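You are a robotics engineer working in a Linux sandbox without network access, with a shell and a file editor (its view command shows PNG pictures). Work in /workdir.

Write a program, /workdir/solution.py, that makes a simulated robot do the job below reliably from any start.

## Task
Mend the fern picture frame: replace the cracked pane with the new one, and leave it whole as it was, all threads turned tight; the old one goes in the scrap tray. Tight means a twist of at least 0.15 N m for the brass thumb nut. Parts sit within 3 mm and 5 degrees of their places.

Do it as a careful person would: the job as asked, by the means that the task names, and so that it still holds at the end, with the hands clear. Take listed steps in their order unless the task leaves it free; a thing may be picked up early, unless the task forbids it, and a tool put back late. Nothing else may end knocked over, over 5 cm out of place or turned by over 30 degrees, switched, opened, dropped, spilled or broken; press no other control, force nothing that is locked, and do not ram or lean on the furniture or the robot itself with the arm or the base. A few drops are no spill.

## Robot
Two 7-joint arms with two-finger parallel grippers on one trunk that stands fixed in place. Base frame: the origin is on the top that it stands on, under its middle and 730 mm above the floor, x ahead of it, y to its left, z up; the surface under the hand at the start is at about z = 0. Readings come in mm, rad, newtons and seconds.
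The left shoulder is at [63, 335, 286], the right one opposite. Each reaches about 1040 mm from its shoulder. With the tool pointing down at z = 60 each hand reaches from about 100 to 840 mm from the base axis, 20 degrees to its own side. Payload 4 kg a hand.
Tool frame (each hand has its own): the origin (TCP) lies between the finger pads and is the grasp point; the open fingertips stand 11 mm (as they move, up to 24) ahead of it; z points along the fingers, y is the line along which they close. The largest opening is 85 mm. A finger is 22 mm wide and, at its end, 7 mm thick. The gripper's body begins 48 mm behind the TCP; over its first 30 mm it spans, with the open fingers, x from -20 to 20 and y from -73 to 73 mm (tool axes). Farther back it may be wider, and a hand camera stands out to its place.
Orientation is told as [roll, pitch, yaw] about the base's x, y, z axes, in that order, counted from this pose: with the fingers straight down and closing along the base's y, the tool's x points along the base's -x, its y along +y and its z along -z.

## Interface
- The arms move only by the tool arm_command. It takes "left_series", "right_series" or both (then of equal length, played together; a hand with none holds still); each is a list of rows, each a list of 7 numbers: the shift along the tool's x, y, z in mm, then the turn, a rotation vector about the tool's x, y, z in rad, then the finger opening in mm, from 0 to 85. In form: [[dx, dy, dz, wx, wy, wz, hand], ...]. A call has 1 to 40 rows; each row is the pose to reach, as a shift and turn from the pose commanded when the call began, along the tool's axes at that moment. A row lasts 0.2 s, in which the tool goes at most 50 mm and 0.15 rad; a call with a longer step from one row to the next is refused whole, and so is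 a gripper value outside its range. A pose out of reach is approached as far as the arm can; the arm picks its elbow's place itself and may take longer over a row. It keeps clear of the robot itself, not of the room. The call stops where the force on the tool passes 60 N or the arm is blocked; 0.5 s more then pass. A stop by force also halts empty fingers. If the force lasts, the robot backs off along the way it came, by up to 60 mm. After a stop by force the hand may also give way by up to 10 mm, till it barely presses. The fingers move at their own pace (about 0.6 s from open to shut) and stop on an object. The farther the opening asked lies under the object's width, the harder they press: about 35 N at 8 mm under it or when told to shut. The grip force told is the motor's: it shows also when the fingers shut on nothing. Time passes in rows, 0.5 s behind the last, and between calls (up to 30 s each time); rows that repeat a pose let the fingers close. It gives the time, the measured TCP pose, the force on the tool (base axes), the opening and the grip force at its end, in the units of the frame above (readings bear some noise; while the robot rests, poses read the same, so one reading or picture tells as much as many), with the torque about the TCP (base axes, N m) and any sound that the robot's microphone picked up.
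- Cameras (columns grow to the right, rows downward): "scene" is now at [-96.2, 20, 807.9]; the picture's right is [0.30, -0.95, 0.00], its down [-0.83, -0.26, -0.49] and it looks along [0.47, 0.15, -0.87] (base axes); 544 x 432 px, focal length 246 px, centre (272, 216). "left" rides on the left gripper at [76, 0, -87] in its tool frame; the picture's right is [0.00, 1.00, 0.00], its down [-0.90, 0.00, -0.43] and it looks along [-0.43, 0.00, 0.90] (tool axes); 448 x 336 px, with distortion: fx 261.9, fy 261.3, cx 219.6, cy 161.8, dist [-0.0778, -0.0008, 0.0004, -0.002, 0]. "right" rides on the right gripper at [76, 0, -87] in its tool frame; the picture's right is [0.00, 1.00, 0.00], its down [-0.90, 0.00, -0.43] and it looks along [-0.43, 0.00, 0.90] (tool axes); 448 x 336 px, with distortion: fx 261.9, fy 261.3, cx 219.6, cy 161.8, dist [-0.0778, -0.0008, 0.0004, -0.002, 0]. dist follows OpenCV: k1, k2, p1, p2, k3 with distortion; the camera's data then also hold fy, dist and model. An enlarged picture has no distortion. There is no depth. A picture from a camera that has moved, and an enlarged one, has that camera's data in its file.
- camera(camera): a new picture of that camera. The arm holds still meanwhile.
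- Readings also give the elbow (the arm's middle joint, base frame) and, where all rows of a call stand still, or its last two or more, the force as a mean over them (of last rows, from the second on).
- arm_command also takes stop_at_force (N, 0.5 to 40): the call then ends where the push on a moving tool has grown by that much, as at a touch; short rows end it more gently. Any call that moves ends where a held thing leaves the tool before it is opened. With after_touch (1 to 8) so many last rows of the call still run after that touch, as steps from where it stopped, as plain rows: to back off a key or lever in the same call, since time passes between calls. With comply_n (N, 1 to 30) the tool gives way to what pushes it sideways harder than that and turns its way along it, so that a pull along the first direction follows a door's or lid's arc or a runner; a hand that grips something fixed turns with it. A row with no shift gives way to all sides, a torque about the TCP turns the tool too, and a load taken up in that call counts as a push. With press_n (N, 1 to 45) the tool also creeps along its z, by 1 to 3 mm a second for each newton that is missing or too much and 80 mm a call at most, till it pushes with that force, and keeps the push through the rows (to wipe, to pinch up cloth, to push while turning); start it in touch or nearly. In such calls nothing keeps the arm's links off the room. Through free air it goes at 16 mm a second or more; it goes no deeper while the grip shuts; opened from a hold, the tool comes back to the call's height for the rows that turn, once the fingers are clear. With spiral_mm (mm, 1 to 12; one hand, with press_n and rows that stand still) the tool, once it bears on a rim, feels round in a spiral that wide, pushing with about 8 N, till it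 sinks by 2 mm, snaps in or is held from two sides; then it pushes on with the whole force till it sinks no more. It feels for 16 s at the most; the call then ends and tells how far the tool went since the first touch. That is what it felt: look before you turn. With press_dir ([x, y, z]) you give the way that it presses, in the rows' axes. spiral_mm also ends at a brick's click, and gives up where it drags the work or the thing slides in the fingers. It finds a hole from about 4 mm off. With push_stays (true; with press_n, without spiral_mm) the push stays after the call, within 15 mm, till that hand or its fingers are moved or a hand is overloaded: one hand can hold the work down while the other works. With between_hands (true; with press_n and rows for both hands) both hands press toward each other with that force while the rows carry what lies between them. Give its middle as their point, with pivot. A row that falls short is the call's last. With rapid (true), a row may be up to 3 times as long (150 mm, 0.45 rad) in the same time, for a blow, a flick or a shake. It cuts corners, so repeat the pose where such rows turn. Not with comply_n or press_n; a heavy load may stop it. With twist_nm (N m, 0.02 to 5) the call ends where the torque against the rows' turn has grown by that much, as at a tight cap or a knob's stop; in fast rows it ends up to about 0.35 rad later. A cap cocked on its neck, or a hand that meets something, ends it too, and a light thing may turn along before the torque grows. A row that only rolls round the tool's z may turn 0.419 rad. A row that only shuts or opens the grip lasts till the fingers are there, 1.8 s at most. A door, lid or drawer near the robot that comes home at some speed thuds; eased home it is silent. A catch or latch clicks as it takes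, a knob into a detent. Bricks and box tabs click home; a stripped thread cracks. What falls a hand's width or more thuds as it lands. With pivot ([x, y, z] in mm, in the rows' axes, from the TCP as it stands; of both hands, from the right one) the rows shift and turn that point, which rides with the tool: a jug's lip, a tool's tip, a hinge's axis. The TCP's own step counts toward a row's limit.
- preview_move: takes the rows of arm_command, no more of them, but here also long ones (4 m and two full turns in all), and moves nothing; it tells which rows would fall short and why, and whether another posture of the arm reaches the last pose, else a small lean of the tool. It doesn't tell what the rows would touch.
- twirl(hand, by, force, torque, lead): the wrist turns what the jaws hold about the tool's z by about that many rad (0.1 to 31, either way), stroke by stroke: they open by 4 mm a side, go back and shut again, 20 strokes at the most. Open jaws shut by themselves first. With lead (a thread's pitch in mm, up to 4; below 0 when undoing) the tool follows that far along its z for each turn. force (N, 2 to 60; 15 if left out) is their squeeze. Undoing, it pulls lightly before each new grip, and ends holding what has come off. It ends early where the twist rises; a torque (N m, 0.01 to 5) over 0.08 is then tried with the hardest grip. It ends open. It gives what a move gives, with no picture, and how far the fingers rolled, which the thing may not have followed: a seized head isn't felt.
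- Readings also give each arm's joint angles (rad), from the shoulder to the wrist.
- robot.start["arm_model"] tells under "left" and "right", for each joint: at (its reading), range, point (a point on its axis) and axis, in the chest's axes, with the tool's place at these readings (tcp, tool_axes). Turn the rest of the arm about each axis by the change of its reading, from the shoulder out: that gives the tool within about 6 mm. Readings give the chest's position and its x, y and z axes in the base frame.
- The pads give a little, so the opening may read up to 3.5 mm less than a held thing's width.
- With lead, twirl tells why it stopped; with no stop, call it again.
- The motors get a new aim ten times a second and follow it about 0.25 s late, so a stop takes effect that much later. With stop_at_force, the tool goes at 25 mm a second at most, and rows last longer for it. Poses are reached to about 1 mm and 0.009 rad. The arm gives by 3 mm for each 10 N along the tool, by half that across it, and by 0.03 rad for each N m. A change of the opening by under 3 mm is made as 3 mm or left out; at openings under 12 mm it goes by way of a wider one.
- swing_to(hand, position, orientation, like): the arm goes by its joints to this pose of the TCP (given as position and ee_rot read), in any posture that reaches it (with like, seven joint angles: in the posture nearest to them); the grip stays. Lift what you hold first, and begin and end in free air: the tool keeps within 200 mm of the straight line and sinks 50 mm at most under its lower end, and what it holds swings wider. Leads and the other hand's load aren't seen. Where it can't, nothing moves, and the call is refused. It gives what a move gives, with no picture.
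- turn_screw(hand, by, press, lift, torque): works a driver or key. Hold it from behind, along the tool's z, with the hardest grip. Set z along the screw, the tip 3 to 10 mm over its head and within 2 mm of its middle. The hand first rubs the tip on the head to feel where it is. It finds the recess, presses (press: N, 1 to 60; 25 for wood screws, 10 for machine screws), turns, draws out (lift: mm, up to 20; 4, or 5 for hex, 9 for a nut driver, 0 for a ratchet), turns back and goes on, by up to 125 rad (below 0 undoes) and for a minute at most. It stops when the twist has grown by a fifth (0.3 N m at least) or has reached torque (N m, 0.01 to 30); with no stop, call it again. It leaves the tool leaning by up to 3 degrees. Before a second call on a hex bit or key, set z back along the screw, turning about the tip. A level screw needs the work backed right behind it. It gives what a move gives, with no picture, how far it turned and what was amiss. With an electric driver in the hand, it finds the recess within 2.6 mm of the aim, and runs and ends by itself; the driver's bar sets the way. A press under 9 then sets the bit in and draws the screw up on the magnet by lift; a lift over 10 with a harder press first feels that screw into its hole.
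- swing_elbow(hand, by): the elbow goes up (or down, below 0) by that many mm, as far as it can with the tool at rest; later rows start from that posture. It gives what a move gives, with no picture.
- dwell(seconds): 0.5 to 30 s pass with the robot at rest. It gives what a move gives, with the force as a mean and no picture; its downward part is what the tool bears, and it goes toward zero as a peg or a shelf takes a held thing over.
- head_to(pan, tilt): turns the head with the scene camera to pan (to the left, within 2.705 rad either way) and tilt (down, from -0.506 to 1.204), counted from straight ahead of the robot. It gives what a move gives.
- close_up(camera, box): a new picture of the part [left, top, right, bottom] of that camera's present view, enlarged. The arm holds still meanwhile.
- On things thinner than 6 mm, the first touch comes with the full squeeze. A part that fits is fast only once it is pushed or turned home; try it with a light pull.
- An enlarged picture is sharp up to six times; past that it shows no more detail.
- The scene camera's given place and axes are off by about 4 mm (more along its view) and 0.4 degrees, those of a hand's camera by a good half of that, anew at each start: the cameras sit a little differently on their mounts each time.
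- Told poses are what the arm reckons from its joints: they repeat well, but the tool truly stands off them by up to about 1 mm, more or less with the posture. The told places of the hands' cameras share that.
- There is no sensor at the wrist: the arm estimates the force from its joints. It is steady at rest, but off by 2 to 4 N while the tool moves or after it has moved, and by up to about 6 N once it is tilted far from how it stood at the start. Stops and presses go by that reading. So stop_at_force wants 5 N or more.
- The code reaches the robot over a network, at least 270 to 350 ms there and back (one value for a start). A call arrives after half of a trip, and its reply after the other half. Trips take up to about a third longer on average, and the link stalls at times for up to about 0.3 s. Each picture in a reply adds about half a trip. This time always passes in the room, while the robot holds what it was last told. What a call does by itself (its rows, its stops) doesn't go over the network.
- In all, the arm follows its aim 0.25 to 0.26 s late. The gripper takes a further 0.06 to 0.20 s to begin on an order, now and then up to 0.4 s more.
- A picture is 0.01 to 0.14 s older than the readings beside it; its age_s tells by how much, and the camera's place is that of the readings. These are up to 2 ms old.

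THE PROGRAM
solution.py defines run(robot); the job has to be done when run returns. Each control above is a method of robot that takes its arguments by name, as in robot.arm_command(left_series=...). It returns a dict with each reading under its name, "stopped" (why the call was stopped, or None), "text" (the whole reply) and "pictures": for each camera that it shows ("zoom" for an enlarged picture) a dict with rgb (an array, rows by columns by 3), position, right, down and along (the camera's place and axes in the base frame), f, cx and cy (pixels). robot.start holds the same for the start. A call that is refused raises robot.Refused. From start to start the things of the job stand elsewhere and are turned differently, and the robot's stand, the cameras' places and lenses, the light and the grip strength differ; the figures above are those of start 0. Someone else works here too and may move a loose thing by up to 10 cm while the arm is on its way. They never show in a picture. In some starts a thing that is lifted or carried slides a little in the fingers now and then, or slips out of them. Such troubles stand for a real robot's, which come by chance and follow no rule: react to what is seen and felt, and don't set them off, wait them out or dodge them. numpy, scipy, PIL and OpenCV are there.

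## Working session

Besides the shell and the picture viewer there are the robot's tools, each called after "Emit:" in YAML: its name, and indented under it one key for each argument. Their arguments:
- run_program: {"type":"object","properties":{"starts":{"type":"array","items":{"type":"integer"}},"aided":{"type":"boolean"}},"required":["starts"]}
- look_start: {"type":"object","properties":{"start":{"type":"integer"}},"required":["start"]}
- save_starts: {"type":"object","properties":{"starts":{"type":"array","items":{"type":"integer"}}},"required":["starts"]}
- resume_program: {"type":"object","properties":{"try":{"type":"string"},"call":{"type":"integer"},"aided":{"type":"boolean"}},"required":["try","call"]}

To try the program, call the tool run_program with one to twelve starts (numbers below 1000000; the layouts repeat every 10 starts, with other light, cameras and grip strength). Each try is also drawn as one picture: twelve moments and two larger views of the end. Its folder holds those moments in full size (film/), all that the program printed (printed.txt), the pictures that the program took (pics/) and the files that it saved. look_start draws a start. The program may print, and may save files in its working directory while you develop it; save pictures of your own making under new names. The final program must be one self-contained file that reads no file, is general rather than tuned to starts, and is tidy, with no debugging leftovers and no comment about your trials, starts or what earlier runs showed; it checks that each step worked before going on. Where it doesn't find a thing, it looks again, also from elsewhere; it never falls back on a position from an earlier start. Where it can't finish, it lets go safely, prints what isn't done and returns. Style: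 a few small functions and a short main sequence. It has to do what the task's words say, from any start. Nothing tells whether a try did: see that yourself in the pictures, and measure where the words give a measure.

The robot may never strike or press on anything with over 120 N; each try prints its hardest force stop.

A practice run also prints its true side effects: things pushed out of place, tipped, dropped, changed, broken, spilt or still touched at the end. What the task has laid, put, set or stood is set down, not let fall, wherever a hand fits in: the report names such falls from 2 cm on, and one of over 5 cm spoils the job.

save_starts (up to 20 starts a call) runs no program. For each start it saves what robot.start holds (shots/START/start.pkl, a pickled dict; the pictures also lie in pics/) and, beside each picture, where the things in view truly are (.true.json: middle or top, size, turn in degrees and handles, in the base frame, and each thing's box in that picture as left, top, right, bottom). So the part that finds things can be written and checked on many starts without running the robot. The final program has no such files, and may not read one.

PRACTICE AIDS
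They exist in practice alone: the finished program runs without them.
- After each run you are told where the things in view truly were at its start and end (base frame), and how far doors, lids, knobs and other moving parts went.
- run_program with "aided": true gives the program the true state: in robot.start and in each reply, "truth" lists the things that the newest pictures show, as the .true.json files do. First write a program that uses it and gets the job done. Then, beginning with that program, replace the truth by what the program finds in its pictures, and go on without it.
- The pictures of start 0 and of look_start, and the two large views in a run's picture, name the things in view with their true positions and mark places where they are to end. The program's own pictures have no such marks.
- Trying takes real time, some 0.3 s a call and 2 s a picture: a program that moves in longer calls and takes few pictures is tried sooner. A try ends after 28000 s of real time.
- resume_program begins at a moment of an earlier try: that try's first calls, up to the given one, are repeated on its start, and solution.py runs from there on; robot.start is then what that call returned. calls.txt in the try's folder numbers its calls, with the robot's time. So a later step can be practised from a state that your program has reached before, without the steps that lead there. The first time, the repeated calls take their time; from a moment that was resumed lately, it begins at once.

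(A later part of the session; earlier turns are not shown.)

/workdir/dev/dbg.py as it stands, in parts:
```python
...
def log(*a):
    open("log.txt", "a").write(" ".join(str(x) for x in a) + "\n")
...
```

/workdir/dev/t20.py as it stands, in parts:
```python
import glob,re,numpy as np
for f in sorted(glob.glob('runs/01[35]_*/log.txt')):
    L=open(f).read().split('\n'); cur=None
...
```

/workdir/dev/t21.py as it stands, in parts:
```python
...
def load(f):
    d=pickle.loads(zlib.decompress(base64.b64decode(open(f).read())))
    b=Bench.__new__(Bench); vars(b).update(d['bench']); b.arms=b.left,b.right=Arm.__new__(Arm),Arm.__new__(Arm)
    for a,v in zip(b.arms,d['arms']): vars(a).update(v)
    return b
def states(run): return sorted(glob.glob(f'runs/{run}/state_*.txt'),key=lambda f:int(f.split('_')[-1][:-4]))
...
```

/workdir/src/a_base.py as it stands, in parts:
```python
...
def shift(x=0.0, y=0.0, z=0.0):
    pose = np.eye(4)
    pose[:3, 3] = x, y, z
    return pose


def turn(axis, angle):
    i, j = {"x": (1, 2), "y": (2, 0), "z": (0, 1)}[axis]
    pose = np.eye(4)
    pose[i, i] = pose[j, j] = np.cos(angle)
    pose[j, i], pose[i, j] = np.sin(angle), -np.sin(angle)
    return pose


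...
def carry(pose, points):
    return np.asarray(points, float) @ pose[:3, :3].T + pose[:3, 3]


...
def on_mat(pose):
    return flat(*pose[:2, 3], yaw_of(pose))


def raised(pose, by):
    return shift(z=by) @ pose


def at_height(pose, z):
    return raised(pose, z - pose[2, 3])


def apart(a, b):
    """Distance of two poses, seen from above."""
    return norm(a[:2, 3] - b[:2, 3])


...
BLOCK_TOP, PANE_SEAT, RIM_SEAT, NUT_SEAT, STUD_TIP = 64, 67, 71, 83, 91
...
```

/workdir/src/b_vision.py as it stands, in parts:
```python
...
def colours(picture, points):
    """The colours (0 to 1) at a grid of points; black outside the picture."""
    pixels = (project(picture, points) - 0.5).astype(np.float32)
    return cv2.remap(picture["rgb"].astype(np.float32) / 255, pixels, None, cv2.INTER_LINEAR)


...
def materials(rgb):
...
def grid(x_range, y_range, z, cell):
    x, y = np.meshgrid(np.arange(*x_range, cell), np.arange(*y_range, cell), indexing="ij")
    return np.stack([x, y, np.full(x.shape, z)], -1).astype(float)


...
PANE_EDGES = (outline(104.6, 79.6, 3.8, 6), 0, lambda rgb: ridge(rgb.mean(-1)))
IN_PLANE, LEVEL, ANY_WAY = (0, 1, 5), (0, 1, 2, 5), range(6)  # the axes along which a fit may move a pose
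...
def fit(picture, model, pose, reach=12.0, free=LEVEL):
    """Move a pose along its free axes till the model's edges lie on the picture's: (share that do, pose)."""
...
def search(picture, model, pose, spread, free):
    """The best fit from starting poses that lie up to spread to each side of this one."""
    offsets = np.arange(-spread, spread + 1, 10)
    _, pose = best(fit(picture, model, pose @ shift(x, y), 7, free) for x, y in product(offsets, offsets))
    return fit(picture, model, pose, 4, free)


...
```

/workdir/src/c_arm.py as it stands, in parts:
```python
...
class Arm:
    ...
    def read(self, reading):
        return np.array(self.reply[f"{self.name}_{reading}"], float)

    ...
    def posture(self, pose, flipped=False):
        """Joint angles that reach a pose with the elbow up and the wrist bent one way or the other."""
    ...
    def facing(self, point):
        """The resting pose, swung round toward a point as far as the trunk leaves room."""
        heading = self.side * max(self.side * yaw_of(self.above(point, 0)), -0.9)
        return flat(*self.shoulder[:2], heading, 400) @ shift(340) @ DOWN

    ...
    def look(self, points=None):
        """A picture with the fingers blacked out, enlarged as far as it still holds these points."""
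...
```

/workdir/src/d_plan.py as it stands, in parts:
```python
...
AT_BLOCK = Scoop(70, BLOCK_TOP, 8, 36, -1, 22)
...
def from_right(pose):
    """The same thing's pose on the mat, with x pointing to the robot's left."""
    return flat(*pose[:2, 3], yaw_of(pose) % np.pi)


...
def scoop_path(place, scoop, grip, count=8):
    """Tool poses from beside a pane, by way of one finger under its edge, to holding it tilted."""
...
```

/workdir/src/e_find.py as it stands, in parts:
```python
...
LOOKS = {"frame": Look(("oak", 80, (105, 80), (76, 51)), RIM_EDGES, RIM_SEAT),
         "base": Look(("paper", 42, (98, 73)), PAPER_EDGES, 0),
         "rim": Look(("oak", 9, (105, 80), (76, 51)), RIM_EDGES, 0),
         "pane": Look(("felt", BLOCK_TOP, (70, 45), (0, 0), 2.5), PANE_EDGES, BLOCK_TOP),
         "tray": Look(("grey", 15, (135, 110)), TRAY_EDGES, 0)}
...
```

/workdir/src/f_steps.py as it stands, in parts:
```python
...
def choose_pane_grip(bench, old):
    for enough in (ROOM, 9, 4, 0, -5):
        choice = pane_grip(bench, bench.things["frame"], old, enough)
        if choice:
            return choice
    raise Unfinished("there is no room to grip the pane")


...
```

Emit:
run_program:
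  starts: [30,31,32,33,34,35,36,37,28,39]
  aided: true

```text
start 30: the program ran to its end; ended at 316 s after 79 calls; force stops 0; side effects: none; picture: runs/016_start30/film.png
truly, at the start (base frame, mm): fern picture middle [329.0, 172.0, 46.0], turned -111.0 degrees; new pane middle [238.0, 457.0, 66.0], turned -104.0 degrees; oak rim middle [329.0, 172.0, 77.0], turned -111.0 degrees; brass thumb nut middle [301.0, 276.0, 90.0], turned -111.0 degrees; brass thumb nut middle [239.0, 112.0, 90.0], turned -111.0 degrees; brass thumb nut middle [419.0, 232.0, 90.0], turned -111.0 degrees; brass thumb nut middle [357.0, 67.0, 90.0], turned -111.0 degrees; cracked pane middle [329.0, 172.0, 69.0], turned -111.0 degrees; scrap top [319.0, -119.0, 4.0], turned -82.0 degrees; easel leaflet middle [637.0, 431.0, 133.0], turned -90.0 degrees; glazing leaflet middle [603.0, -83.0, 133.0], turned -93.0 degrees; scrap tray middle [319.0, -119.0, 15.0], turned -82.0 degrees; felted block middle [238.0, 457.0, 32.0], turned -104.0 degrees
truly, at the end (base frame, mm): fern picture middle [329.0, 172.0, 46.0], turned -111.0 degrees; new pane middle [238.0, 457.0, 66.0], turned -104.0 degrees; oak rim middle [329.0, 172.0, 77.0], turned -111.0 degrees; brass thumb nut middle [301.0, 276.0, 90.0], turned -111.0 degrees; brass thumb nut middle [239.0, 112.0, 90.0], turned -111.0 degrees; brass thumb nut middle [419.0, 232.0, 90.0], turned -111.0 degrees; brass thumb nut middle [357.0, 67.0, 90.0], turned -111.0 degrees; cracked pane middle [329.0, 172.0, 69.0], turned -111.0 degrees; scrap top [319.0, -119.0, 4.0], turned -82.0 degrees; shipping label middle [183.0, 761.0, 75.0], turned -90.0 degrees; red team shirt middle [316.0, -389.0, 35.0],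 its own corners (two of the hem, then the upper outer ends) [[236.0, -383.0, 2.0], [315.0, -363.0, 1.0], [334.0, -487.0, 1.0], [256.0, -316.0, 3.0]], the middle of its top edge [409.0, -441.0, 2.0], 18% lying open; glazing leaflet middle [603.0, -83.0, 133.0], turned -93.0 degrees; scrap tray middle [319.0, -119.0, 15.0], turned -82.0 degrees

start 31: the program ran to its end; ended at 275 s after 67 calls; force stops 0; side effects: none; picture: runs/016_start31/film.png
truly, at the start (base frame, mm): fern picture middle [291.0, 217.0, 46.0], turned -117.0 degrees; new pane middle [312.0, 544.0, 66.0], turned -93.0 degrees; oak rim middle [291.0, 217.0, 77.0], turned -117.0 degrees; brass thumb nut middle [275.0, 324.0, 90.0], turned -117.0 degrees; brass thumb nut middle [195.0, 168.0, 90.0], turned -117.0 degrees; brass thumb nut middle [387.0, 267.0, 90.0], turned -117.0 degrees; brass thumb nut middle [307.0, 110.0, 90.0], turned -117.0 degrees; cracked pane middle [291.0, 217.0, 69.0], turned -117.0 degrees; scrap top [334.0, -97.0, 4.0], turned -117.0 degrees; felted block middle [312.0, 544.0, 32.0], turned -93.0 degrees; easel leaflet middle [637.0, 431.0, 133.0], turned -90.0 degrees; shipping label middle [183.0, 761.0, 75.0], turned -90.0 degrees; label feeder middle [209.0, 761.0, 38.0], turned -90.0 degrees; scrap tray middle [334.0, -97.0, 15.0], turned -117.0 degrees; glazing leaflet middle [631.0, -40.0, 133.0], turned -89.0 degrees; red tape gun middle [247.0, 905.0, 29.0], turned 2.0 degrees
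truly, at the end (base frame, mm): fern picture middle [291.0, 217.0, 46.0], turned -117.0 degrees; new pane middle [312.0, 544.0, 66.0], turned -93.0 degrees; oak rim middle [291.0, 217.0, 77.0], turned -117.0 degrees; brass thumb nut middle [275.0, 324.0, 90.0], turned -117.0 degrees; brass thumb nut middle [195.0, 168.0, 90.0], turned -117.0 degrees; brass thumb nut middle [387.0, 267.0, 90.0], turned -117.0 degrees; brass thumb nut middle [307.0, 110.0, 90.0], turned -117.0 degrees; cracked pane middle [291.0, 217.0, 69.0], turned -117.0 degrees; scrap top [334.0, -97.0, 4.0], turned -117.0 degrees; shipping label middle [183.0, 761.0, 75.0], turned -90.0 degrees; red team shirt middle [316.0, -389.0, 35.0], its own corners (two of the hem, then the upper outer ends) [[236.0, -383.0, 2.0], [315.0, -363.0, 1.0], [334.0, -487.0, 1.0], [256.0, -316.0, 3.0]], the middle of its top edge [408.0, -441.0, 2.0], 18% lying open; scrap tray middle [334.0, -97.0, 15.0], turned -117.0 degrees

start 32: the program ran to its end; ended at 269 s after 67 calls; force stops 0; side effects: none; picture: runs/016_start32/film.png
truly, at the start (base frame, mm): fern picture middle [253.0, 218.0, 46.0], turned -111.0 degrees; new pane middle [286.0, 538.0, 66.0], turned -95.0 degrees; oak rim middle [253.0, 218.0, 77.0], turned -111.0 degrees; brass thumb nut middle [227.0, 323.0, 90.0], turned -111.0 degrees; brass thumb nut middle [162.0, 159.0, 90.0], turned -111.0 degrees; brass thumb nut middle [344.0, 277.0, 90.0], turned -111.0 degrees; brass thumb nut middle [280.0, 113.0, 90.0], turned -111.0 degrees; cracked pane middle [253.0, 218.0, 69.0], turned -111.0 degrees; scrap top [331.0, -53.0, 4.0], turned -91.0 degrees; easel leaflet middle [637.0, 431.0, 133.0], turned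 -90.0 degrees; felted block middle [286.0, 538.0, 32.0], turned -95.0 degrees; scrap tray middle [331.0, -53.0, 15.0], turned -91.0 degrees; glazing leaflet middle [554.0, -122.0, 133.0], turned -90.0 degrees; shipping label middle [183.0, 761.0, 75.0], turned -90.0 degrees
truly, at the end (base frame, mm): fern picture middle [253.0, 218.0, 46.0], turned -111.0 degrees; new pane middle [286.0, 538.0, 66.0], turned -95.0 degrees; oak rim middle [253.0, 218.0, 77.0], turned -111.0 degrees; brass thumb nut middle [227.0, 323.0, 90.0], turned -111.0 degrees; brass thumb nut middle [162.0, 159.0, 90.0], turned -111.0 degrees; brass thumb nut middle [344.0, 277.0, 90.0], turned -111.0 degrees; brass thumb nut middle [280.0, 113.0, 90.0], turned -111.0 degrees; cracked pane middle [253.0, 218.0, 69.0], turned -111.0 degrees; scrap top [331.0, -53.0, 4.0], turned -91.0 degrees; shipping label middle [183.0, 761.0, 75.0], turned -90.0 degrees; red team shirt middle [316.0, -389.0, 35.0], its own corners (two of the hem, then the upper outer ends) [[236.0, -383.0, 2.0], [315.0, -363.0, 1.0], [334.0, -487.0, 1.0], [256.0, -316.0, 3.0]], the middle of its top edge [408.0, -441.0, 2.0], 18% lying open; glazing leaflet middle [554.0, -122.0, 133.0], turned -90.0 degrees

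start 33: the program ran to its end; ended at 384 s after 85 calls; force stops 0; side effects: none; picture: runs/016_start33/film.png
truly, at the start (base frame, mm): fern picture middle [331.0, 185.0, 46.0], turned -66.0 degrees; new pane middle [221.0, 462.0, 66.0], turned -87.0 degrees; oak rim middle [331.0, 185.0, 77.0], turned -66.0 degrees; brass thumb nut middle [237.0, 239.0, 90.0], turned -66.0 degrees; brass thumb nut middle [310.0, 79.0, 90.0], turned -66.0 degrees; brass thumb nut middle [352.0, 291.0, 90.0], turned -66.0 degrees; brass thumb nut middle [424.0, 131.0, 90.0], turned -66.0 degrees; cracked pane middle [331.0, 185.0, 69.0], turned -66.0 degrees; scrap top [308.0, -119.0, 4.0], turned -78.0 degrees; glazing leaflet middle [599.0, -54.0, 133.0], turned -88.0 degrees; scrap tray middle [308.0, -119.0, 15.0], turned -78.0 degrees; easel leaflet middle [637.0, 431.0, 133.0], turned -90.0 degrees; felted block middle [221.0, 462.0, 32.0], turned -87.0 degrees; red team shirt middle [316.0, -389.0, 35.0], its own corners (two of the hem, then the upper outer ends) [[236.0, -383.0, 2.0], [315.0, -363.0, 1.0], [334.0, -487.0, 1.0], [256.0, -316.0, 3.0]], the middle of its top edge [408.0, -441.0, 2.0], 18% lying open
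truly, at the end (base frame, mm): fern picture middle [331.0, 185.0, 46.0], turned -66.0 degrees; new pane middle [221.0, 462.0, 66.0], turned -87.0 degrees; oak rim middle [331.0, 185.0, 77.0], turned -66.0 degrees; brass thumb nut middle [237.0, 239.0, 90.0], turned -66.0 degrees; brass thumb nut middle [310.0, 79.0, 90.0], turned -66.0 degrees; brass thumb nut middle [352.0, 291.0, 90.0], turned -66.0 degrees; brass thumb nut middle [424.0, 131.0, 90.0], turned -66.0 degrees; cracked pane middle [331.0, 185.0, 69.0], turned -66.0 degrees; scrap top [308.0, -119.0, 4.0], turned -78.0 degrees; shipping label middle [183.0, 761.0, 75.0], turned -90.0 degrees; red team shirt middle [316.0, -389.0, 35.0], its own corners (two of the hem, then the upper outer ends) [[236.0, -383.0, 2.0], [315.0, -363.0, 1.0], [334.0, -487.0, 1.0], [256.0, -316.0, 3.0]], the middle of its top edge [408.0, -441.0, 2.0], 18% lying open; scrap tray middle [308.0, -119.0, 15.0], turned -78.0 degrees; glazing leaflet middle [599.0, -54.0, 133.0], turned -88.0 degrees

start 34: the program ran to its end; ended at 193 s after 49 calls; force stops 0; side effects: none; picture: runs/016_start34/film.png
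truly, at the start (base frame, mm): fern picture middle [200.0, 172.0, 46.0], turned -104.0 degrees; new pane middle [281.0, 525.0, 66.0], turned -61.0 degrees; oak rim middle [200.0, 172.0, 77.0], turned -104.0 degrees; brass thumb nut middle [159.0, 272.0, 90.0], turned -104.0 degrees; brass thumb nut middle [118.0, 101.0, 90.0], turned -104.0 degrees; brass thumb nut middle [282.0, 242.0, 90.0], turned -104.0 degrees; brass thumb nut middle [240.0, 71.0, 90.0], turned -104.0 degrees; cracked pane middle [200.0, 172.0, 69.0], turned -104.0 degrees; scrap top [321.0, -101.0, 4.0], turned -90.0 degrees; scrap tray middle [321.0, -101.0, 15.0], turned -90.0 degrees; felted block middle [281.0, 525.0, 32.0], turned -61.0 degrees; glazing leaflet middle [586.0, -143.0, 133.0], turned -77.0 degrees; easel leaflet middle [637.0, 431.0, 133.0], turned -90.0 degrees; shipping label middle [183.0, 761.0, 75.0], turned -90.0 degrees; label feeder middle [209.0, 761.0, 38.0], turned -90.0 degrees
truly, at the end (base frame, mm): fern picture middle [200.0, 172.0, 46.0], turned -104.0 degrees; new pane middle [281.0, 525.0, 66.0], turned -61.0 degrees; oak rim middle [200.0, 172.0, 77.0], turned -104.0 degrees; brass thumb nut middle [159.0, 272.0, 90.0], turned -104.0 degrees; brass thumb nut middle [118.0, 101.0, 90.0], turned -104.0 degrees; brass thumb nut middle [282.0, 242.0, 90.0], turned -104.0 degrees; brass thumb nut middle [240.0, 71.0, 90.0], turned -104.0 degrees; cracked pane middle [200.0, 172.0, 69.0], turned -104.0 degrees; scrap top [321.0, -101.0, 4.0], turned -90.0 degrees; red team shirt middle [316.0, -389.0, 35.0], its own corners (two of the hem, then the upper outer ends) [[236.0, -383.0, 2.0], [315.0, -363.0, 1.0], [334.0, -487.0, 1.0], [256.0, -316.0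, 3.0]], the middle of its top edge [408.0, -441.0, 2.0], 18% lying open; glazing leaflet middle [586.0, -143.0, 133.0], turned -77.0 degrees; label feeder middle [209.0, 761.0, 38.0], turned -90.0 degrees; scrap tray middle [321.0, -101.0, 15.0], turned -90.0 degrees

start 35: the program ran to its end; ended at 306 s after 73 calls; force stops 0; side effects: none; picture: runs/016_start35/film.png
truly, at the start (base frame, mm): fern picture middle [192.0, 193.0, 46.0], turned -88.0 degrees; new pane middle [271.0, 465.0, 66.0], turned -75.0 degrees; oak rim middle [192.0, 193.0, 77.0], turned -88.0 degrees; brass thumb nut middle [127.0, 279.0, 90.0], turned -88.0 degrees; brass thumb nut middle [132.0, 103.0, 90.0], turned -88.0 degrees; brass thumb nut middle [253.0, 283.0, 90.0], turned -88.0 degrees; brass thumb nut middle [258.0, 107.0, 90.0], turned -88.0 degrees; cracked pane middle [192.0, 193.0, 69.0], turned -88.0 degrees; scrap top [287.0, -112.0, 4.0], turned -108.0 degrees; red team shirt middle [316.0, -389.0, 35.0], its own corners (two of the hem, then the upper outer ends) [[236.0, -383.0, 2.0], [315.0, -363.0, 1.0], [334.0, -487.0, 1.0], [256.0, -316.0, 3.0]], the middle of its top edge [409.0, -441.0, 2.0], 18% lying open; felted block middle [271.0, 465.0, 32.0], turned -75.0 degrees; easel leaflet middle [637.0, 431.0, 133.0], turned -90.0 degrees; glazing leaflet middle [621.0, -24.0, 133.0], turned -86.0 degrees; scrap tray middle [287.0, -112.0, 15.0], turned -108.0 degrees; shipping label middle [183.0, 761.0, 75.0], turned -90.0 degrees; label feeder middle [209.0, 761.0, 38.0], turned -90.0 degrees
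truly, at the end (base frame, mm): fern picture middle [192.0, 193.0, 46.0], turned -88.0 degrees; new pane middle [271.0, 465.0, 66.0], turned -75.0 degrees; oak rim middle [192.0, 193.0, 77.0], turned -88.0 degrees; brass thumb nut middle [127.0, 279.0, 90.0], turned -88.0 degrees; brass thumb nut middle [132.0, 103.0, 90.0], turned -88.0 degrees; brass thumb nut middle [253.0, 283.0, 90.0], turned -88.0 degrees; brass thumb nut middle [258.0, 107.0, 90.0], turned -88.0 degrees; cracked pane middle [192.0, 193.0, 69.0], turned -88.0 degrees; scrap top [287.0, -112.0, 4.0], turned -108.0 degrees; shipping label middle [183.0, 761.0, 75.0], turned -90.0 degrees; red team shirt middle [316.0, -389.0, 35.0], its own corners (two of the hem, then the upper outer ends) [[236.0, -383.0, 2.0], [315.0, -363.0, 1.0], [334.0, -487.0, 1.0], [256.0, -316.0, 3.0]], the middle of its top edge [409.0, -441.0, 2.0], 18% lying open; label feeder middle [209.0, 761.0, 38.0], turned -90.0 degrees; scrap tray middle [287.0, -112.0, 15.0], turned -108.0 degrees

start 36: the program ran to its end; ended at 233 s after 61 calls; force stops 0; side effects: none; picture: runs/016_start36/film.png
truly, at the start (base frame, mm): fern picture middle [196.0, 20.0, 46.0], turned -99.0 degrees; new pane middle [235.0, 339.0, 66.0], turned -98.0 degrees; oak rim middle [196.0, 20.0, 77.0], turned -99.0 degrees; brass thumb nut middle [147.0, 117.0, 90.0], turned -99.0 degrees; brass thumb nut middle [120.0, -57.0, 90.0], turned -99.0 degrees; brass thumb nut middle [271.0, 98.0, 90.0], turned -99.0 degrees; brass thumb nut middle [245.0, -76.0, 90.0], turned -99.0 degrees; cracked pane middle [196.0, 20.0, 69.0], turned -99.0 degrees; scrap top [285.0, -275.0, 4.0], turned -88.0 degrees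; easel leaflet middle [587.0, 281.0, 133.0], turned -90.0 degrees; glazing leaflet middle [557.0, -205.0, 133.0], turned -85.0 degrees; red team shirt middle [266.0, -539.0, 35.0], its own corners (two of the hem, then the upper outer ends) [[186.0, -533.0, 2.0], [265.0, -513.0, 1.0], [284.0, -637.0, 1.0], [206.0, -466.0, 3.0]], the middle of its top edge [358.0, -591.0, 2.0], 18% lying open; scrap tray middle [285.0, -275.0, 15.0], turned -88.0 degrees
truly, at the end (base frame, mm): fern picture middle [196.0, 20.0, 46.0], turned -99.0 degrees; new pane middle [235.0, 339.0, 66.0], turned -98.0 degrees; oak rim middle [196.0, 20.0, 77.0], turned -99.0 degrees; brass thumb nut middle [147.0, 117.0, 90.0], turned -99.0 degrees; brass thumb nut middle [120.0, -57.0, 90.0], turned -99.0 degrees; brass thumb nut middle [271.0, 98.0, 90.0], turned -99.0 degrees; brass thumb nut middle [245.0, -76.0, 90.0], turned -99.0 degrees; cracked pane middle [196.0, 20.0, 69.0], turned -99.0 degrees; scrap top [285.0, -275.0, 4.0], turned -88.0 degrees; shipping label middle [133.0, 611.0, 75.0], turned -90.0 degrees; glazing leaflet middle [557.0, -205.0, 133.0], turned -85.0 degrees; label feeder middle [159.0, 611.0, 38.0], turned -90.0 degrees; scrap tray middle [285.0, -275.0, 15.0], turned -88.0 degrees; red tape gun middle [197.0, 755.0, 29.0], turned 2.0 degrees

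start 37: the program ran to its end; ended at 276 s after 63 calls; force stops 0; side effects: none; picture: runs/016_start37/film.png
truly, at the start (base frame, mm): fern picture middle [231.0, 278.0, 46.0], turned -68.0 degrees; new pane middle [281.0, 627.0, 66.0], turned -67.0 degrees; oak rim middle [231.0, 278.0, 77.0], turned -68.0 degrees; brass thumb nut middle [140.0, 336.0, 90.0], turned -68.0 degrees; brass thumb nut middle [205.0, 172.0, 90.0], turned -68.0 degrees; brass thumb nut middle [256.0, 383.0, 90.0], turned -68.0 degrees; brass thumb nut middle [322.0, 219.0, 90.0], turned -68.0 degrees; cracked pane middle [231.0, 278.0, 69.0], turned -68.0 degrees; scrap top [306.0, -23.0, 4.0], turned -70.0 degrees; felted block middle [281.0, 627.0, 32.0], turned -67.0 degrees; red team shirt middle [316.0, -289.0, 35.0], its own corners (two of the hem, then the upper outer ends) [[236.0, -283.0, 2.0], [315.0, -263.0, 1.0], [334.0, -387.0, 1.0], [256.0, -216.0, 3.0]], the middle of its top edge [409.0, -341.0, 2.0], 18% lying open; easel leaflet middle [637.0, 531.0, 133.0], turned -90.0 degrees; shipping label middle [183.0, 861.0, 75.0], turned -90.0 degrees; label feeder middle [209.0, 861.0, 38.0], turned -90.0 degrees; glazing leaflet middle [573.0, 55.0, 133.0], turned -90.0 degrees
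truly, at the end (base frame, mm): fern picture middle [231.0, 278.0, 46.0], turned -68.0 degrees; new pane middle [281.0, 627.0, 66.0], turned -67.0 degrees; oak rim middle [231.0, 278.0, 77.0], turned -68.0 degrees; brass thumb nut middle [140.0, 336.0, 90.0], turned -68.0 degrees; brass thumb nut middle [205.0, 172.0, 90.0], turned -68.0 degrees; brass thumb nut middle [256.0, 383.0, 90.0], turned -68.0 degrees; brass thumb nut middle [322.0, 219.0, 90.0], turned -68.0 degrees; cracked pane middle [231.0, 278.0, 69.0], turned -68.0 degrees; scrap top [306.0, -23.0, 4.0], turned -70.0 degrees; red team shirt middle [316.0, -289.0, 35.0], its own corners (two of the hem, then the upper outer ends) [[236.0, -283.0, 2.0], [315.0, -263.0, 1.0], [334.0, -387.0, 1.0], [256.0, -216.0, 3.0]], the middle of its top edge [409.0, -341.0, 2.0], 18% lying open; shipping label middle [183.0, 861.0, 75.0], turned -90.0 degrees; felted block middle [281.0, 627.0, 32.0], turned -67.0 degrees; label feeder middle [209.0, 861.0, 38.0], turned -90.0 degrees

start 28: the program ran to its end; ended at 286 s after 69 calls; force stops 0; side effects: none; picture: runs/016_start28/film.png
truly, at the start (base frame, mm): fern picture middle [279.0, 266.0, 46.0], turned -119.0 degrees; new pane middle [302.0, 625.0, 66.0], turned -60.0 degrees; oak rim middle [279.0, 266.0, 77.0], turned -119.0 degrees; brass thumb nut middle [267.0, 373.0, 90.0], turned -119.0 degrees; brass thumb nut middle [182.0, 220.0, 90.0], turned -119.0 degrees; brass thumb nut middle [377.0, 312.0, 90.0], turned -119.0 degrees; brass thumb nut middle [292.0, 158.0, 90.0], turned -119.0 degrees; cracked pane middle [279.0, 266.0, 69.0], turned -119.0 degrees; scrap top [312.0, -39.0, 4.0], turned -83.0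 degrees; glazing leaflet middle [603.0, 85.0, 133.0], turned -87.0 degrees; scrap tray middle [312.0, -39.0, 15.0], turned -83.0 degrees; felted block middle [302.0, 625.0, 32.0], turned -60.0 degrees; easel leaflet middle [637.0, 531.0, 133.0], turned -90.0 degrees; red team shirt middle [316.0, -289.0, 35.0], its own corners (two of the hem, then the upper outer ends) [[236.0, -283.0, 2.0], [315.0, -263.0, 1.0], [334.0, -387.0, 1.0], [256.0, -216.0, 3.0]], the middle of its top edge [409.0, -341.0, 2.0], 18% lying open
truly, at the end (base frame, mm): fern picture middle [279.0, 266.0, 46.0], turned -119.0 degrees; new pane middle [302.0, 625.0, 66.0], turned -60.0 degrees; oak rim middle [279.0, 266.0, 77.0], turned -119.0 degrees; brass thumb nut middle [267.0, 373.0, 90.0], turned -119.0 degrees; brass thumb nut middle [182.0, 220.0, 90.0], turned -119.0 degrees; brass thumb nut middle [377.0, 312.0, 90.0], turned -119.0 degrees; brass thumb nut middle [292.0, 158.0, 90.0], turned -119.0 degrees; cracked pane middle [279.0, 266.0, 69.0], turned -119.0 degrees; scrap top [312.0, -39.0, 4.0], turned -83.0 degrees; red team shirt middle [316.0, -289.0, 35.0], its own corners (two of the hem, then the upper outer ends) [[236.0, -283.0, 2.0], [315.0, -263.0, 1.0], [334.0, -387.0, 1.0], [256.0, -216.0, 3.0]], the middle of its top edge [409.0, -341.0, 2.0], 18% lying open; shipping label middle [183.0, 861.0, 75.0], turned -90.0 degrees; label feeder middle [209.0, 861.0, 38.0], turned -90.0 degrees; felted block middle [302.0, 625.0, 32.0], turned -60.0 degrees

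start 39: the program ran to its end; ended at 235 s after 61 calls; force stops 0; side effects: none; picture: runs/016_start39/film.png
truly, at the start (base frame, mm): fern picture middle [183.0, -13.0, 46.0], turned -104.0 degrees; new pane middle [280.0, 277.0, 66.0], turned -112.0 degrees; oak rim middle [183.0, -13.0, 77.0], turned -104.0 degrees; brass thumb nut middle [144.0, 88.0, 90.0], turned -104.0 degrees; brass thumb nut middle [100.0, -82.0, 90.0], turned -104.0 degrees; brass thumb nut middle [266.0, 57.0, 90.0], turned -104.0 degrees; brass thumb nut middle [222.0, -114.0, 90.0], turned -104.0 degrees; cracked pane middle [183.0, -13.0, 69.0], turned -104.0 degrees; scrap top [315.0, -300.0, 4.0], turned -71.0 degrees; glazing leaflet middle [608.0, -266.0, 133.0], turned -92.0 degrees; red team shirt middle [316.0, -589.0, 35.0], its own corners (two of the hem, then the upper outer ends) [[236.0, -583.0, 2.0], [315.0, -563.0, 1.0], [334.0, -687.0, 1.0], [256.0, -516.0, 3.0]], the middle of its top edge [408.0, -641.0, 2.0], 18% lying open; scrap tray middle [315.0, -300.0, 15.0], turned -71.0 degrees; easel leaflet middle [637.0, 231.0, 133.0], turned -90.0 degrees
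truly, at the end (base frame, mm): fern picture middle [183.0, -13.0, 46.0], turned -104.0 degrees; new pane middle [280.0, 277.0, 66.0], turned -112.0 degrees; oak rim middle [183.0, -13.0, 77.0], turned -104.0 degrees; brass thumb nut middle [144.0, 88.0, 90.0], turned -104.0 degrees; brass thumb nut middle [100.0, -82.0, 90.0], turned -104.0 degrees; brass thumb nut middle [266.0, 57.0, 90.0], turned -104.0 degrees; brass thumb nut middle [222.0, -114.0, 90.0], turned -104.0 degrees; cracked pane middle [183.0, -13.0, 69.0], turned -104.0 degrees; scrap top [315.0, -300.0, 4.0], turned -71.0 degrees; shipping label middle [183.0, 561.0, 75.0], turned -90.0 degrees; glazing leaflet middle [608.0, -266.0, 133.0], turned -92.0 degrees; scrap tray middle [315.0, -300.0, 15.0], turned -71.0 degrees; label feeder middle [209.0, 561.0, 38.0], turned -90.0 degrees; red tape gun middle [247.0, 705.0, 29.0], turned 2.0 degrees
```

```bash
cd /workdir && grep -h RES runs/016_*/log.txt | wc -l; grep RES runs/016_*/log.txt | grep "NO\|stop\|ok [1-9]" | sed 's/runs.016_start//;s/.log.txt//;s/  */ /g' | cut -c1-120; grep -A1 "by=\(400\|-120\)" runs/016_start32/log.txt | cut -c1-260; tail -n 1 runs/016_start32/log.txt
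```

```text
50
55 swing r 0 by=400 t 222.1 [233.1,299.8,169.4] [-0.8,-1.5,-0.4] [0.22,-0.03,-0.14] 85.1 0.0 [ 1.2  1.  -0.3  0.8  0.3  1.4  1.9]  ['right hand out of reach, approached as far as the arm can: row 1']
EL [194.1  -8.9 522.9]
56 swing r 0 by=-120 t 225.5 [233.3,299.8,169.4] [-1.5,1.8,0.0] [-0.34,-0.2,0.0] 85.1 0.1 [ 1.   1.3 -1.6  0.8  1.4  1.8  1.5]  
EL [293.   -2.  409.1]
57 swing r 0 by=400 t 228.9 [232.9,299.8,169.7] [2.9,2.3,-0.8] [-0.36,0.53,-0.1] 85.1 0.1 [ 1.2  1.  -0.3  0.8  0.3  1.4  1.9]  ['right hand out of reach, approached as far as the arm can: row 1']
EL [192.9  -9.9 524. ]
--
62 swing l 0 by=400 t 246.7 [340.2,324.8,170.5] [-0.4,2.2,0.9] [-0.22,-0.25,0.01] 85.1 0.0 [ 0.1  0.1  0.1  2.2 -0.   0.8 -2. ]  ['left hand out of reach, approached as far as the arm can: row 1']
EL [117.1 332.  703.1]
63 swing l 0 by=-120 t 251.3 [339.9,325.3,170.1] [0.2,0.9,1.0] [-0.22,0.17,0.01] 85.1 0.0 [ 1.1  0.8  1.8  2.2 -0.8  1.3 -0.9]  
EL [198.   63.2 581. ]
64 swing l 0 by=400 t 254.1 [339.8,325.8,170.0] [1.6,-0.8,1.4] [0.12,0.19,-0.04] 85.1 0.2 [ 1.   0.2  1.1  2.2 -0.3  0.8 -1.6]  ['left hand out of reach, approached as far as the arm can: row 1']
EL [122.  255.1 694.9]
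['stopped', 'text', 'time', 'left_position', 'left_ee_rot', 'left_ft_force', 'left_mean force', 'left_torque', 'left_grip_width', 'left_finger_force', 'left_joint angles', 'left_elbow', 'right_position', 'right_ee_rot', 'right_ft_force', 'right_mean force', 'right_torque', 'right_grip_width', 'right_finger_force', 'right_joint angles', 'right_elbow', 'chest position', 'chest axes', 'head pan, tilt', 'fingers rolled', 'strokes', 'truth', 'pictures']
```

```bash
cd /workdir && cat > dev/t22.py <<'E'
__name__='x'
exec(open('dev/t21.py').read())
import re
b=load(states('015_start33')[0]); arm=b.right
def fk(q): return shift(*arm.shoulder)@turn('z',-arm.side*q[0])@turn('y',q[1])@shift(z=421)@turn('y',q[3])@shift(z=314)@turn('z',arm.side*q[4])@turn('y',q[5])@shift(z=310)
def dev(q0,q1):
    P=np.array([fk(q)[:3,3] for q in np.linspace(q0,q1,30)]); d=P[-1]-P[0]; t=np.clip((P-P[0])@d/(d@d),0,1)
    return round(norm(P-P[0]-t[:,None]*d,axis=1).max()),round(min(P[0,2],P[-1,2])-P[:,2].min()),round(P[:,0].max())
for f in sorted(glob.glob('runs/016_*/log.txt')):
    for l in open(f):
        if l.startswith('RES') and ('33' in f or 'False True' in l or 'True True' in l):
            q=np.array(re.search(r'\[(.*)\]',l)[1].split(),float); T=fk(q)
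            print(f[14:16],l[4:16],q,dev(arm.posture(at_height(arm.rest,300)),q),dev(arm.posture(arm.facing(T[:3,3])),q))
b=load('runs/015_start33/state_220.txt'); grip,fl=choose_pane_grip(b,False); T=at_height(scoop_path(from_right(b.things['pane']),AT_BLOCK,grip)[0],300); q=arm.posture(T,fl)
print(q,dev(arm.posture(at_height(arm.rest,300)),q),dev(arm.posture(arm.facing(T[:3,3])),q))
E
python dev/t22.py
```

```text
28 False True [ [ 1.1  1.   0.   0.7  2.4 -0.7 -0.3] (442, 0, 777) (366, 0, 602)
28 False True [ [ 1.1  1.   0.   0.8  2.3 -0.7 -0.3] (435, 0, 768) (363, 0, 596)
28 False True [ [ 1.1  1.1  0.   0.6  2.4 -0.8 -0.4] (464, 0, 790) (389, 0, 607)
33 True False [ [ 0.4  0.5  0.   2.2 -1.7  1.2  1.1] (53, 24, 399) (129, 0, 333)
33 True False [ [ 0.3  0.5  0.   2.2 -1.7  1.2  1.1] (64, 24, 399) (130, 0, 374)
33 True False [ [ 0.3  0.5  0.   2.1 -1.5  1.3  1. ] (56, 37, 399) (110, 0, 343)
33 True False [ [ 0.4  0.4  0.   2.4 -2.   1.2  1.3] (76, 32, 399) (168, 0, 345)
33 False False  [ 1.2  0.5  0.   1.7 -1.3  0.4 -3.1] (103, 0, 422) (53, 0, 271)
33 False False  [ 1.2  0.5  0.   1.7 -1.3  0.4  0. ] (103, 0, 422) (53, 0, 271)
33 False False  [ 1.2  0.5  0.   1.7 -1.3  0.3  0. ] (102, 0, 429) (61, 0, 271)
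33 False True [ [ 1.3  0.5  0.   1.7  1.6 -0.1 -3. ] (257, 0, 585) (216, 0, 461)
34 False True [ [ 0.9  1.   0.   0.6  2.2 -1.2 -0.2] (472, 0, 803) (388, 0, 625)
37 False True [ [ 1.1  1.   0.   0.6  2.4 -0.8 -0.5] (458, 0, 783) (375, 0, 600)
37 False True [ [ 1.1  1.   0.   0.7  2.4 -0.8 -0.4] (453, 0, 776) (379, 0, 598)
37 False True [ [ 1.1  1.1  0.   0.5  2.4 -0.9 -0.5] (480, 0, 795) (400, 0, 604)
[ 1.3  0.5  0.   1.7  1.6 -0.1 -3. ] (250, 6, 577) (210, 0, 455)
```

```bash
cd /workdir && ./lq 015_35 278 290 150 | head -n 22; grep -h -B3 -A6 "left the tool" runs/013_start23/log.txt | cut -c1-150 | sed -E 's/ +/ /g'; grep -l "thud" runs/*/log.txt
```

```text
278 r 7 t 823.9 [430.6,250.1,160.0] [-2.2,0.4,0.4] [0.08,-0.55,0.06] 22.6 0.1 
 T nut [430. 250. 130.] -80.0 1
=== FAILED put_on_nut 0
=== step put_on_nut 0
279 r 2 t 825.9 [430.2,250.4,119.4] [0.4,-0.9,0.7] [0.3,-0.31,0.03] 85.0 0.0 ['heard: thud']
 > nuts_seen [array([430.76, 250.95, 0. ])]
281 r 2 t 828.0 [430.5,250.9,47.0] [0.6,2.0,-0.8] [-0.32,0.02,0.01] 36.7 0.1 
282 r 4 sf=12 t 829.8 [430.3,250.5,26.9] [-0.5,0.4,1.8] [-0.17,-0.25,0.2] 36.7 0.0 
283 r 1 t 831.2 [430.4,250.7,27.4] [-0.5,0.6,2.2] [-0.17,-0.25,0.19] 22.6 34.2 
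284 r 7 t 833.4 [430.6,250.3,160.5] [0.1,0.7,0.7] [-0.06,0.0,0.08] 22.6 33.7 
 T nut [430. 250. 140.] -82.0 0
 T nut [380. 39. 8.] -159.0 0
285 r 24 t 838.9 [230.8,278.5,191.6] [1.7,1.3,-0.3] [-0.31,0.31,0.11] 22.6 33.9 
 T nut [231. 279. 172.] 98.0 0
 > fit 0.93 [296.27 192.87 70.95 0. 0. 92.01]
287 r 2 t 840.6 [230.4,278.7,126.1] [2.0,-0.1,1.4] [0.15,0.15,0.19] 22.6 33.5 
 T nut [231. 279. 106.] 98.0 0
 T nut [420. 311. 8.] 11.0 0
288 r 8 sf=9 t 843.0 [230.1,278.3,116.3] [-0.2,-0.6,5.6] [-0.06,0.13,0.14] 22.6 33.5 
 T nut [231. 279. 96.] 93.0 0
289 r 14 t 848.3 [230.7,277.5,116.5] [1.2,-3.4,-7.3] [0.2,-0.32,0.38] 22.2 32.9 
290 r 1 t 849.3 [230.5,277.6,116.0] [0.5,-4.0,-0.9] [0.05,-0.31,0.35] 22.2 33.1 
382 arm_c r 40 t 993.1 [157.2,194.0,160.2] [-1.2,-0.4,-1.6] [0.07,-0.3,-0.13] 22.4 37.2 [ 1.4 0.7 0. 1.4 -0. 1.1 1.8] 
 T brass thumb nut [158. 194. 140.] 112.0 2
 T brass thumb nut [410. 260. 8.] -56.0 0
383 arm_c r 11 t 995.0 [150.7,190.1,159.7] [0.5,-0.6,-0.3] [0.1,-0.07,-0.1] 13.6 0.1 [ 1.3 0.6 -0.1 1.4 0.1 1.1 2.3] stopped in row 6 (right hand
 T brass thumb nut [136. 229. 8.] 112.0 0
=== RAISED put_on_nut Unfinished('the right arm did not get through')
Traceback (most recent call last):
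 File "solution.py", line 1107, in g
 try: r=f(bench,*a)
 ~^^^^^^^^^^
runs/013_start23/log.txt
runs/015_start35/log.txt
```

```bash
cd /workdir && cat > dev/t23.py <<'E'
__name__='x'
exec(open('dev/t21.py').read())
import re,os
def pose6(v): T=shift(*v[:3]); T[:3,:3]=Rotation.from_euler('xyz',np.radians(v[3:])).as_matrix(); return T
rng=np.random.default_rng(0)
for f in sorted(glob.glob('runs/01[35]_*/log.txt')):
    run=os.path.dirname(f); n=0; step=''; fits=[]
    for l in open(f):
        if l[:1].isdigit(): n=int(l.split()[0])
        if l.startswith('=== step'): step=l.split()[2]
        m=re.match(r'   > fit (\S+) \[(.*)\]',l)
        if m: fits.append(on_mat(pose6(np.array(m[2].split(),float))))
        if '> still_there' in l:
            p=pickle.load(open(f'{run}/p{n}.pkl','rb')); look=LOOKS['base' if 'old' in step else 'pane']; T=fits[-2]
            def cover(T):
                mat,z,(hx,hy)=look.patch[:3]; rgb=colours(p,carry(T,grid((-hx,hx),(-hy,hy),z,3))); vis=rgb.sum(-1)>0
                return materials(rgb)[mat][vis].mean()
            def edge(T): s,S=fit(p,look.edges,raised(T,look.z),6,IN_PLANE); return round(s,2),round(apart(S,T))
            W=[shift(30*np.cos(a),30*np.sin(a))@T for a in np.arange(0,6.2,.785)]
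            print(run[5:],step[:9],'%.2f'%cover(T),*edge(T),'| moved %.2f'%max(cover(w) for w in W),max(edge(w)[0] for w in W))
        if '> seated' in l and 'pane' in step:
            p=pickle.load(open(f'{run}/p{n}.pkl','rb')); seat=raised(fits[-1],PANE_SEAT)
            def chk(T): s,S=fit(p,PANE_EDGES,T,4,IN_PLANE); return round(s,2),round(apart(S,T),1)
            print(run[5:],'      SEATED',*chk(seat),'| wrong',*chk(raised(seat,-24)),*chk(seat@shift(88)@turn('y',-.136)@shift(-88)),*chk(seat@shift(-88)@turn('y',.136)@shift(88)))
E
python dev/t23.py 2>&1 | sort -k2,2 -s | cut -c1-100
```

```text
013_start21       SEATED 0.99 0.2 | wrong 0.51 4.2 0.51 1.9 0.49 2.8
013_start22       SEATED 0.99 0.7 | wrong 0.51 3.6 0.47 1.4 0.54 1.9
013_start23       SEATED 0.97 0.2 | wrong 0.49 3.8 0.52 0.1 0.5 1.0
013_start24       SEATED 0.96 0.5 | wrong 0.51 4.8 0.45 2.5 0.59 3.0
013_start25       SEATED 0.96 0.1 | wrong 0.51 3.5 0.52 1.6 0.6 2.2
013_start26       SEATED 0.99 0.2 | wrong 0.52 3.7 0.5 1.8 0.58 2.4
013_start29       SEATED 0.97 0.9 | wrong 0.51 5.1 0.44 2.8 0.56 3.4
015_start27       SEATED 1.0 0.5 | wrong 0.5 8.4 0.41 3.4 0.4 3.9
015_start32       SEATED 0.99 0.3 | wrong 0.51 3.9 0.47 1.7 0.6 2.3
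015_start34       SEATED 0.98 0.3 | wrong 0.51 5.3 0.42 2.6 0.53 3.0
015_start35       SEATED 0.95 0.5 | wrong 0.52 3.8 0.55 2.0 0.55 2.7
015_start36       SEATED 0.94 0.4 | wrong 0.49 2.7 0.52 0.9 0.55 3.6
015_start39       SEATED 0.99 0.7 | wrong 0.51 3.6 0.46 1.4 0.52 2.0
013_start21 put_on_ne 0.89 0.69 1 | moved 0.75 0.63
013_start22 put_on_ne 0.67 0.78 3 | moved 0.69 0.62
013_start23 put_on_ne 0.81 0.7 2 | moved 0.71 0.59
013_start24 put_on_ne 0.84 0.71 2 | moved 0.65 0.63
013_start25 put_on_ne 0.89 0.65 1 | moved 0.76 0.53
013_start26 put_on_ne 0.90 0.84 0 | moved 0.78 0.64
013_start29 put_on_ne 0.91 0.84 1 | moved 0.78 0.71
015_start27 put_on_ne 0.88 0.69 2 | moved 0.70 0.38
015_start30 put_on_ne 0.86 0.31 1 | moved 0.63 0.37
015_start30 put_on_ne 0.85 0.33 0 | moved 0.63 0.38
015_start30 put_on_ne 0.84 0.32 0 | moved 0.63 0.34
015_start30 put_on_ne 0.85 0.29 0 | moved 0.63 0.34
015_start30 put_on_ne 0.85 0.32 0 | moved 0.62 0.35
015_start32 put_on_ne 0.89 0.72 0 | moved 0.74 0.59
015_start34 put_on_ne 0.77 0.83 1 | moved 0.58 0.63
015_start35 put_on_ne 0.90 0.84 1 | moved 0.74 0.64
015_start36 put_on_ne 0.90 0.66 1 | moved 0.75 0.58
015_start39 put_on_ne 0.94 0.83 0 | moved 0.79 0.7
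013_start21 scrap_old 0.70 0.86 1 | moved 0.68 0.66
013_start22 scrap_old 0.72 0.85 1 | moved 0.70 0.71
013_start23 scrap_old 0.90 0.66 0 | moved 0.80 0.59
013_start24 scrap_old 0.79 0.87 1 | moved 0.70 0.75
013_start25 scrap_old 0.73 0.96 1 | moved 0.66 0.75
013_start26 scrap_old 0.75 0.93 1 | moved 0.72 0.72
013_start29 scrap_old 0.71 0.83 0 | moved 0.70 0.55
015_start27 scrap_old 0.71 0.92 1 | moved 0.70 0.61
015_start30 scrap_old 0.63 0.84 1 | moved 0.58 0.74
015_start32 scrap_old 0.78 0.87 0 | moved 0.74 0.71
015_start33 scrap_old 0.75 0.73 0 | moved 0.72 0.54
015_start34 scrap_old 0.78 0.73 4 | moved 0.70 0.52
015_start34 scrap_old 0.78 0.75 4 | moved 0.71 0.57
015_start34 scrap_old 0.79 0.73 4 | moved 0.71 0.59
015_start34 scrap_old 0.75 0.75 4 | moved 0.68 0.55
015_start35 scrap_old 0.84 0.91 0 | moved 0.79 0.69
015_start36 scrap_old 0.86 0.82 0 | moved 0.80 0.64
015_start39 scrap_old 0.79 0.81 1 | moved 0.71 0.65
```

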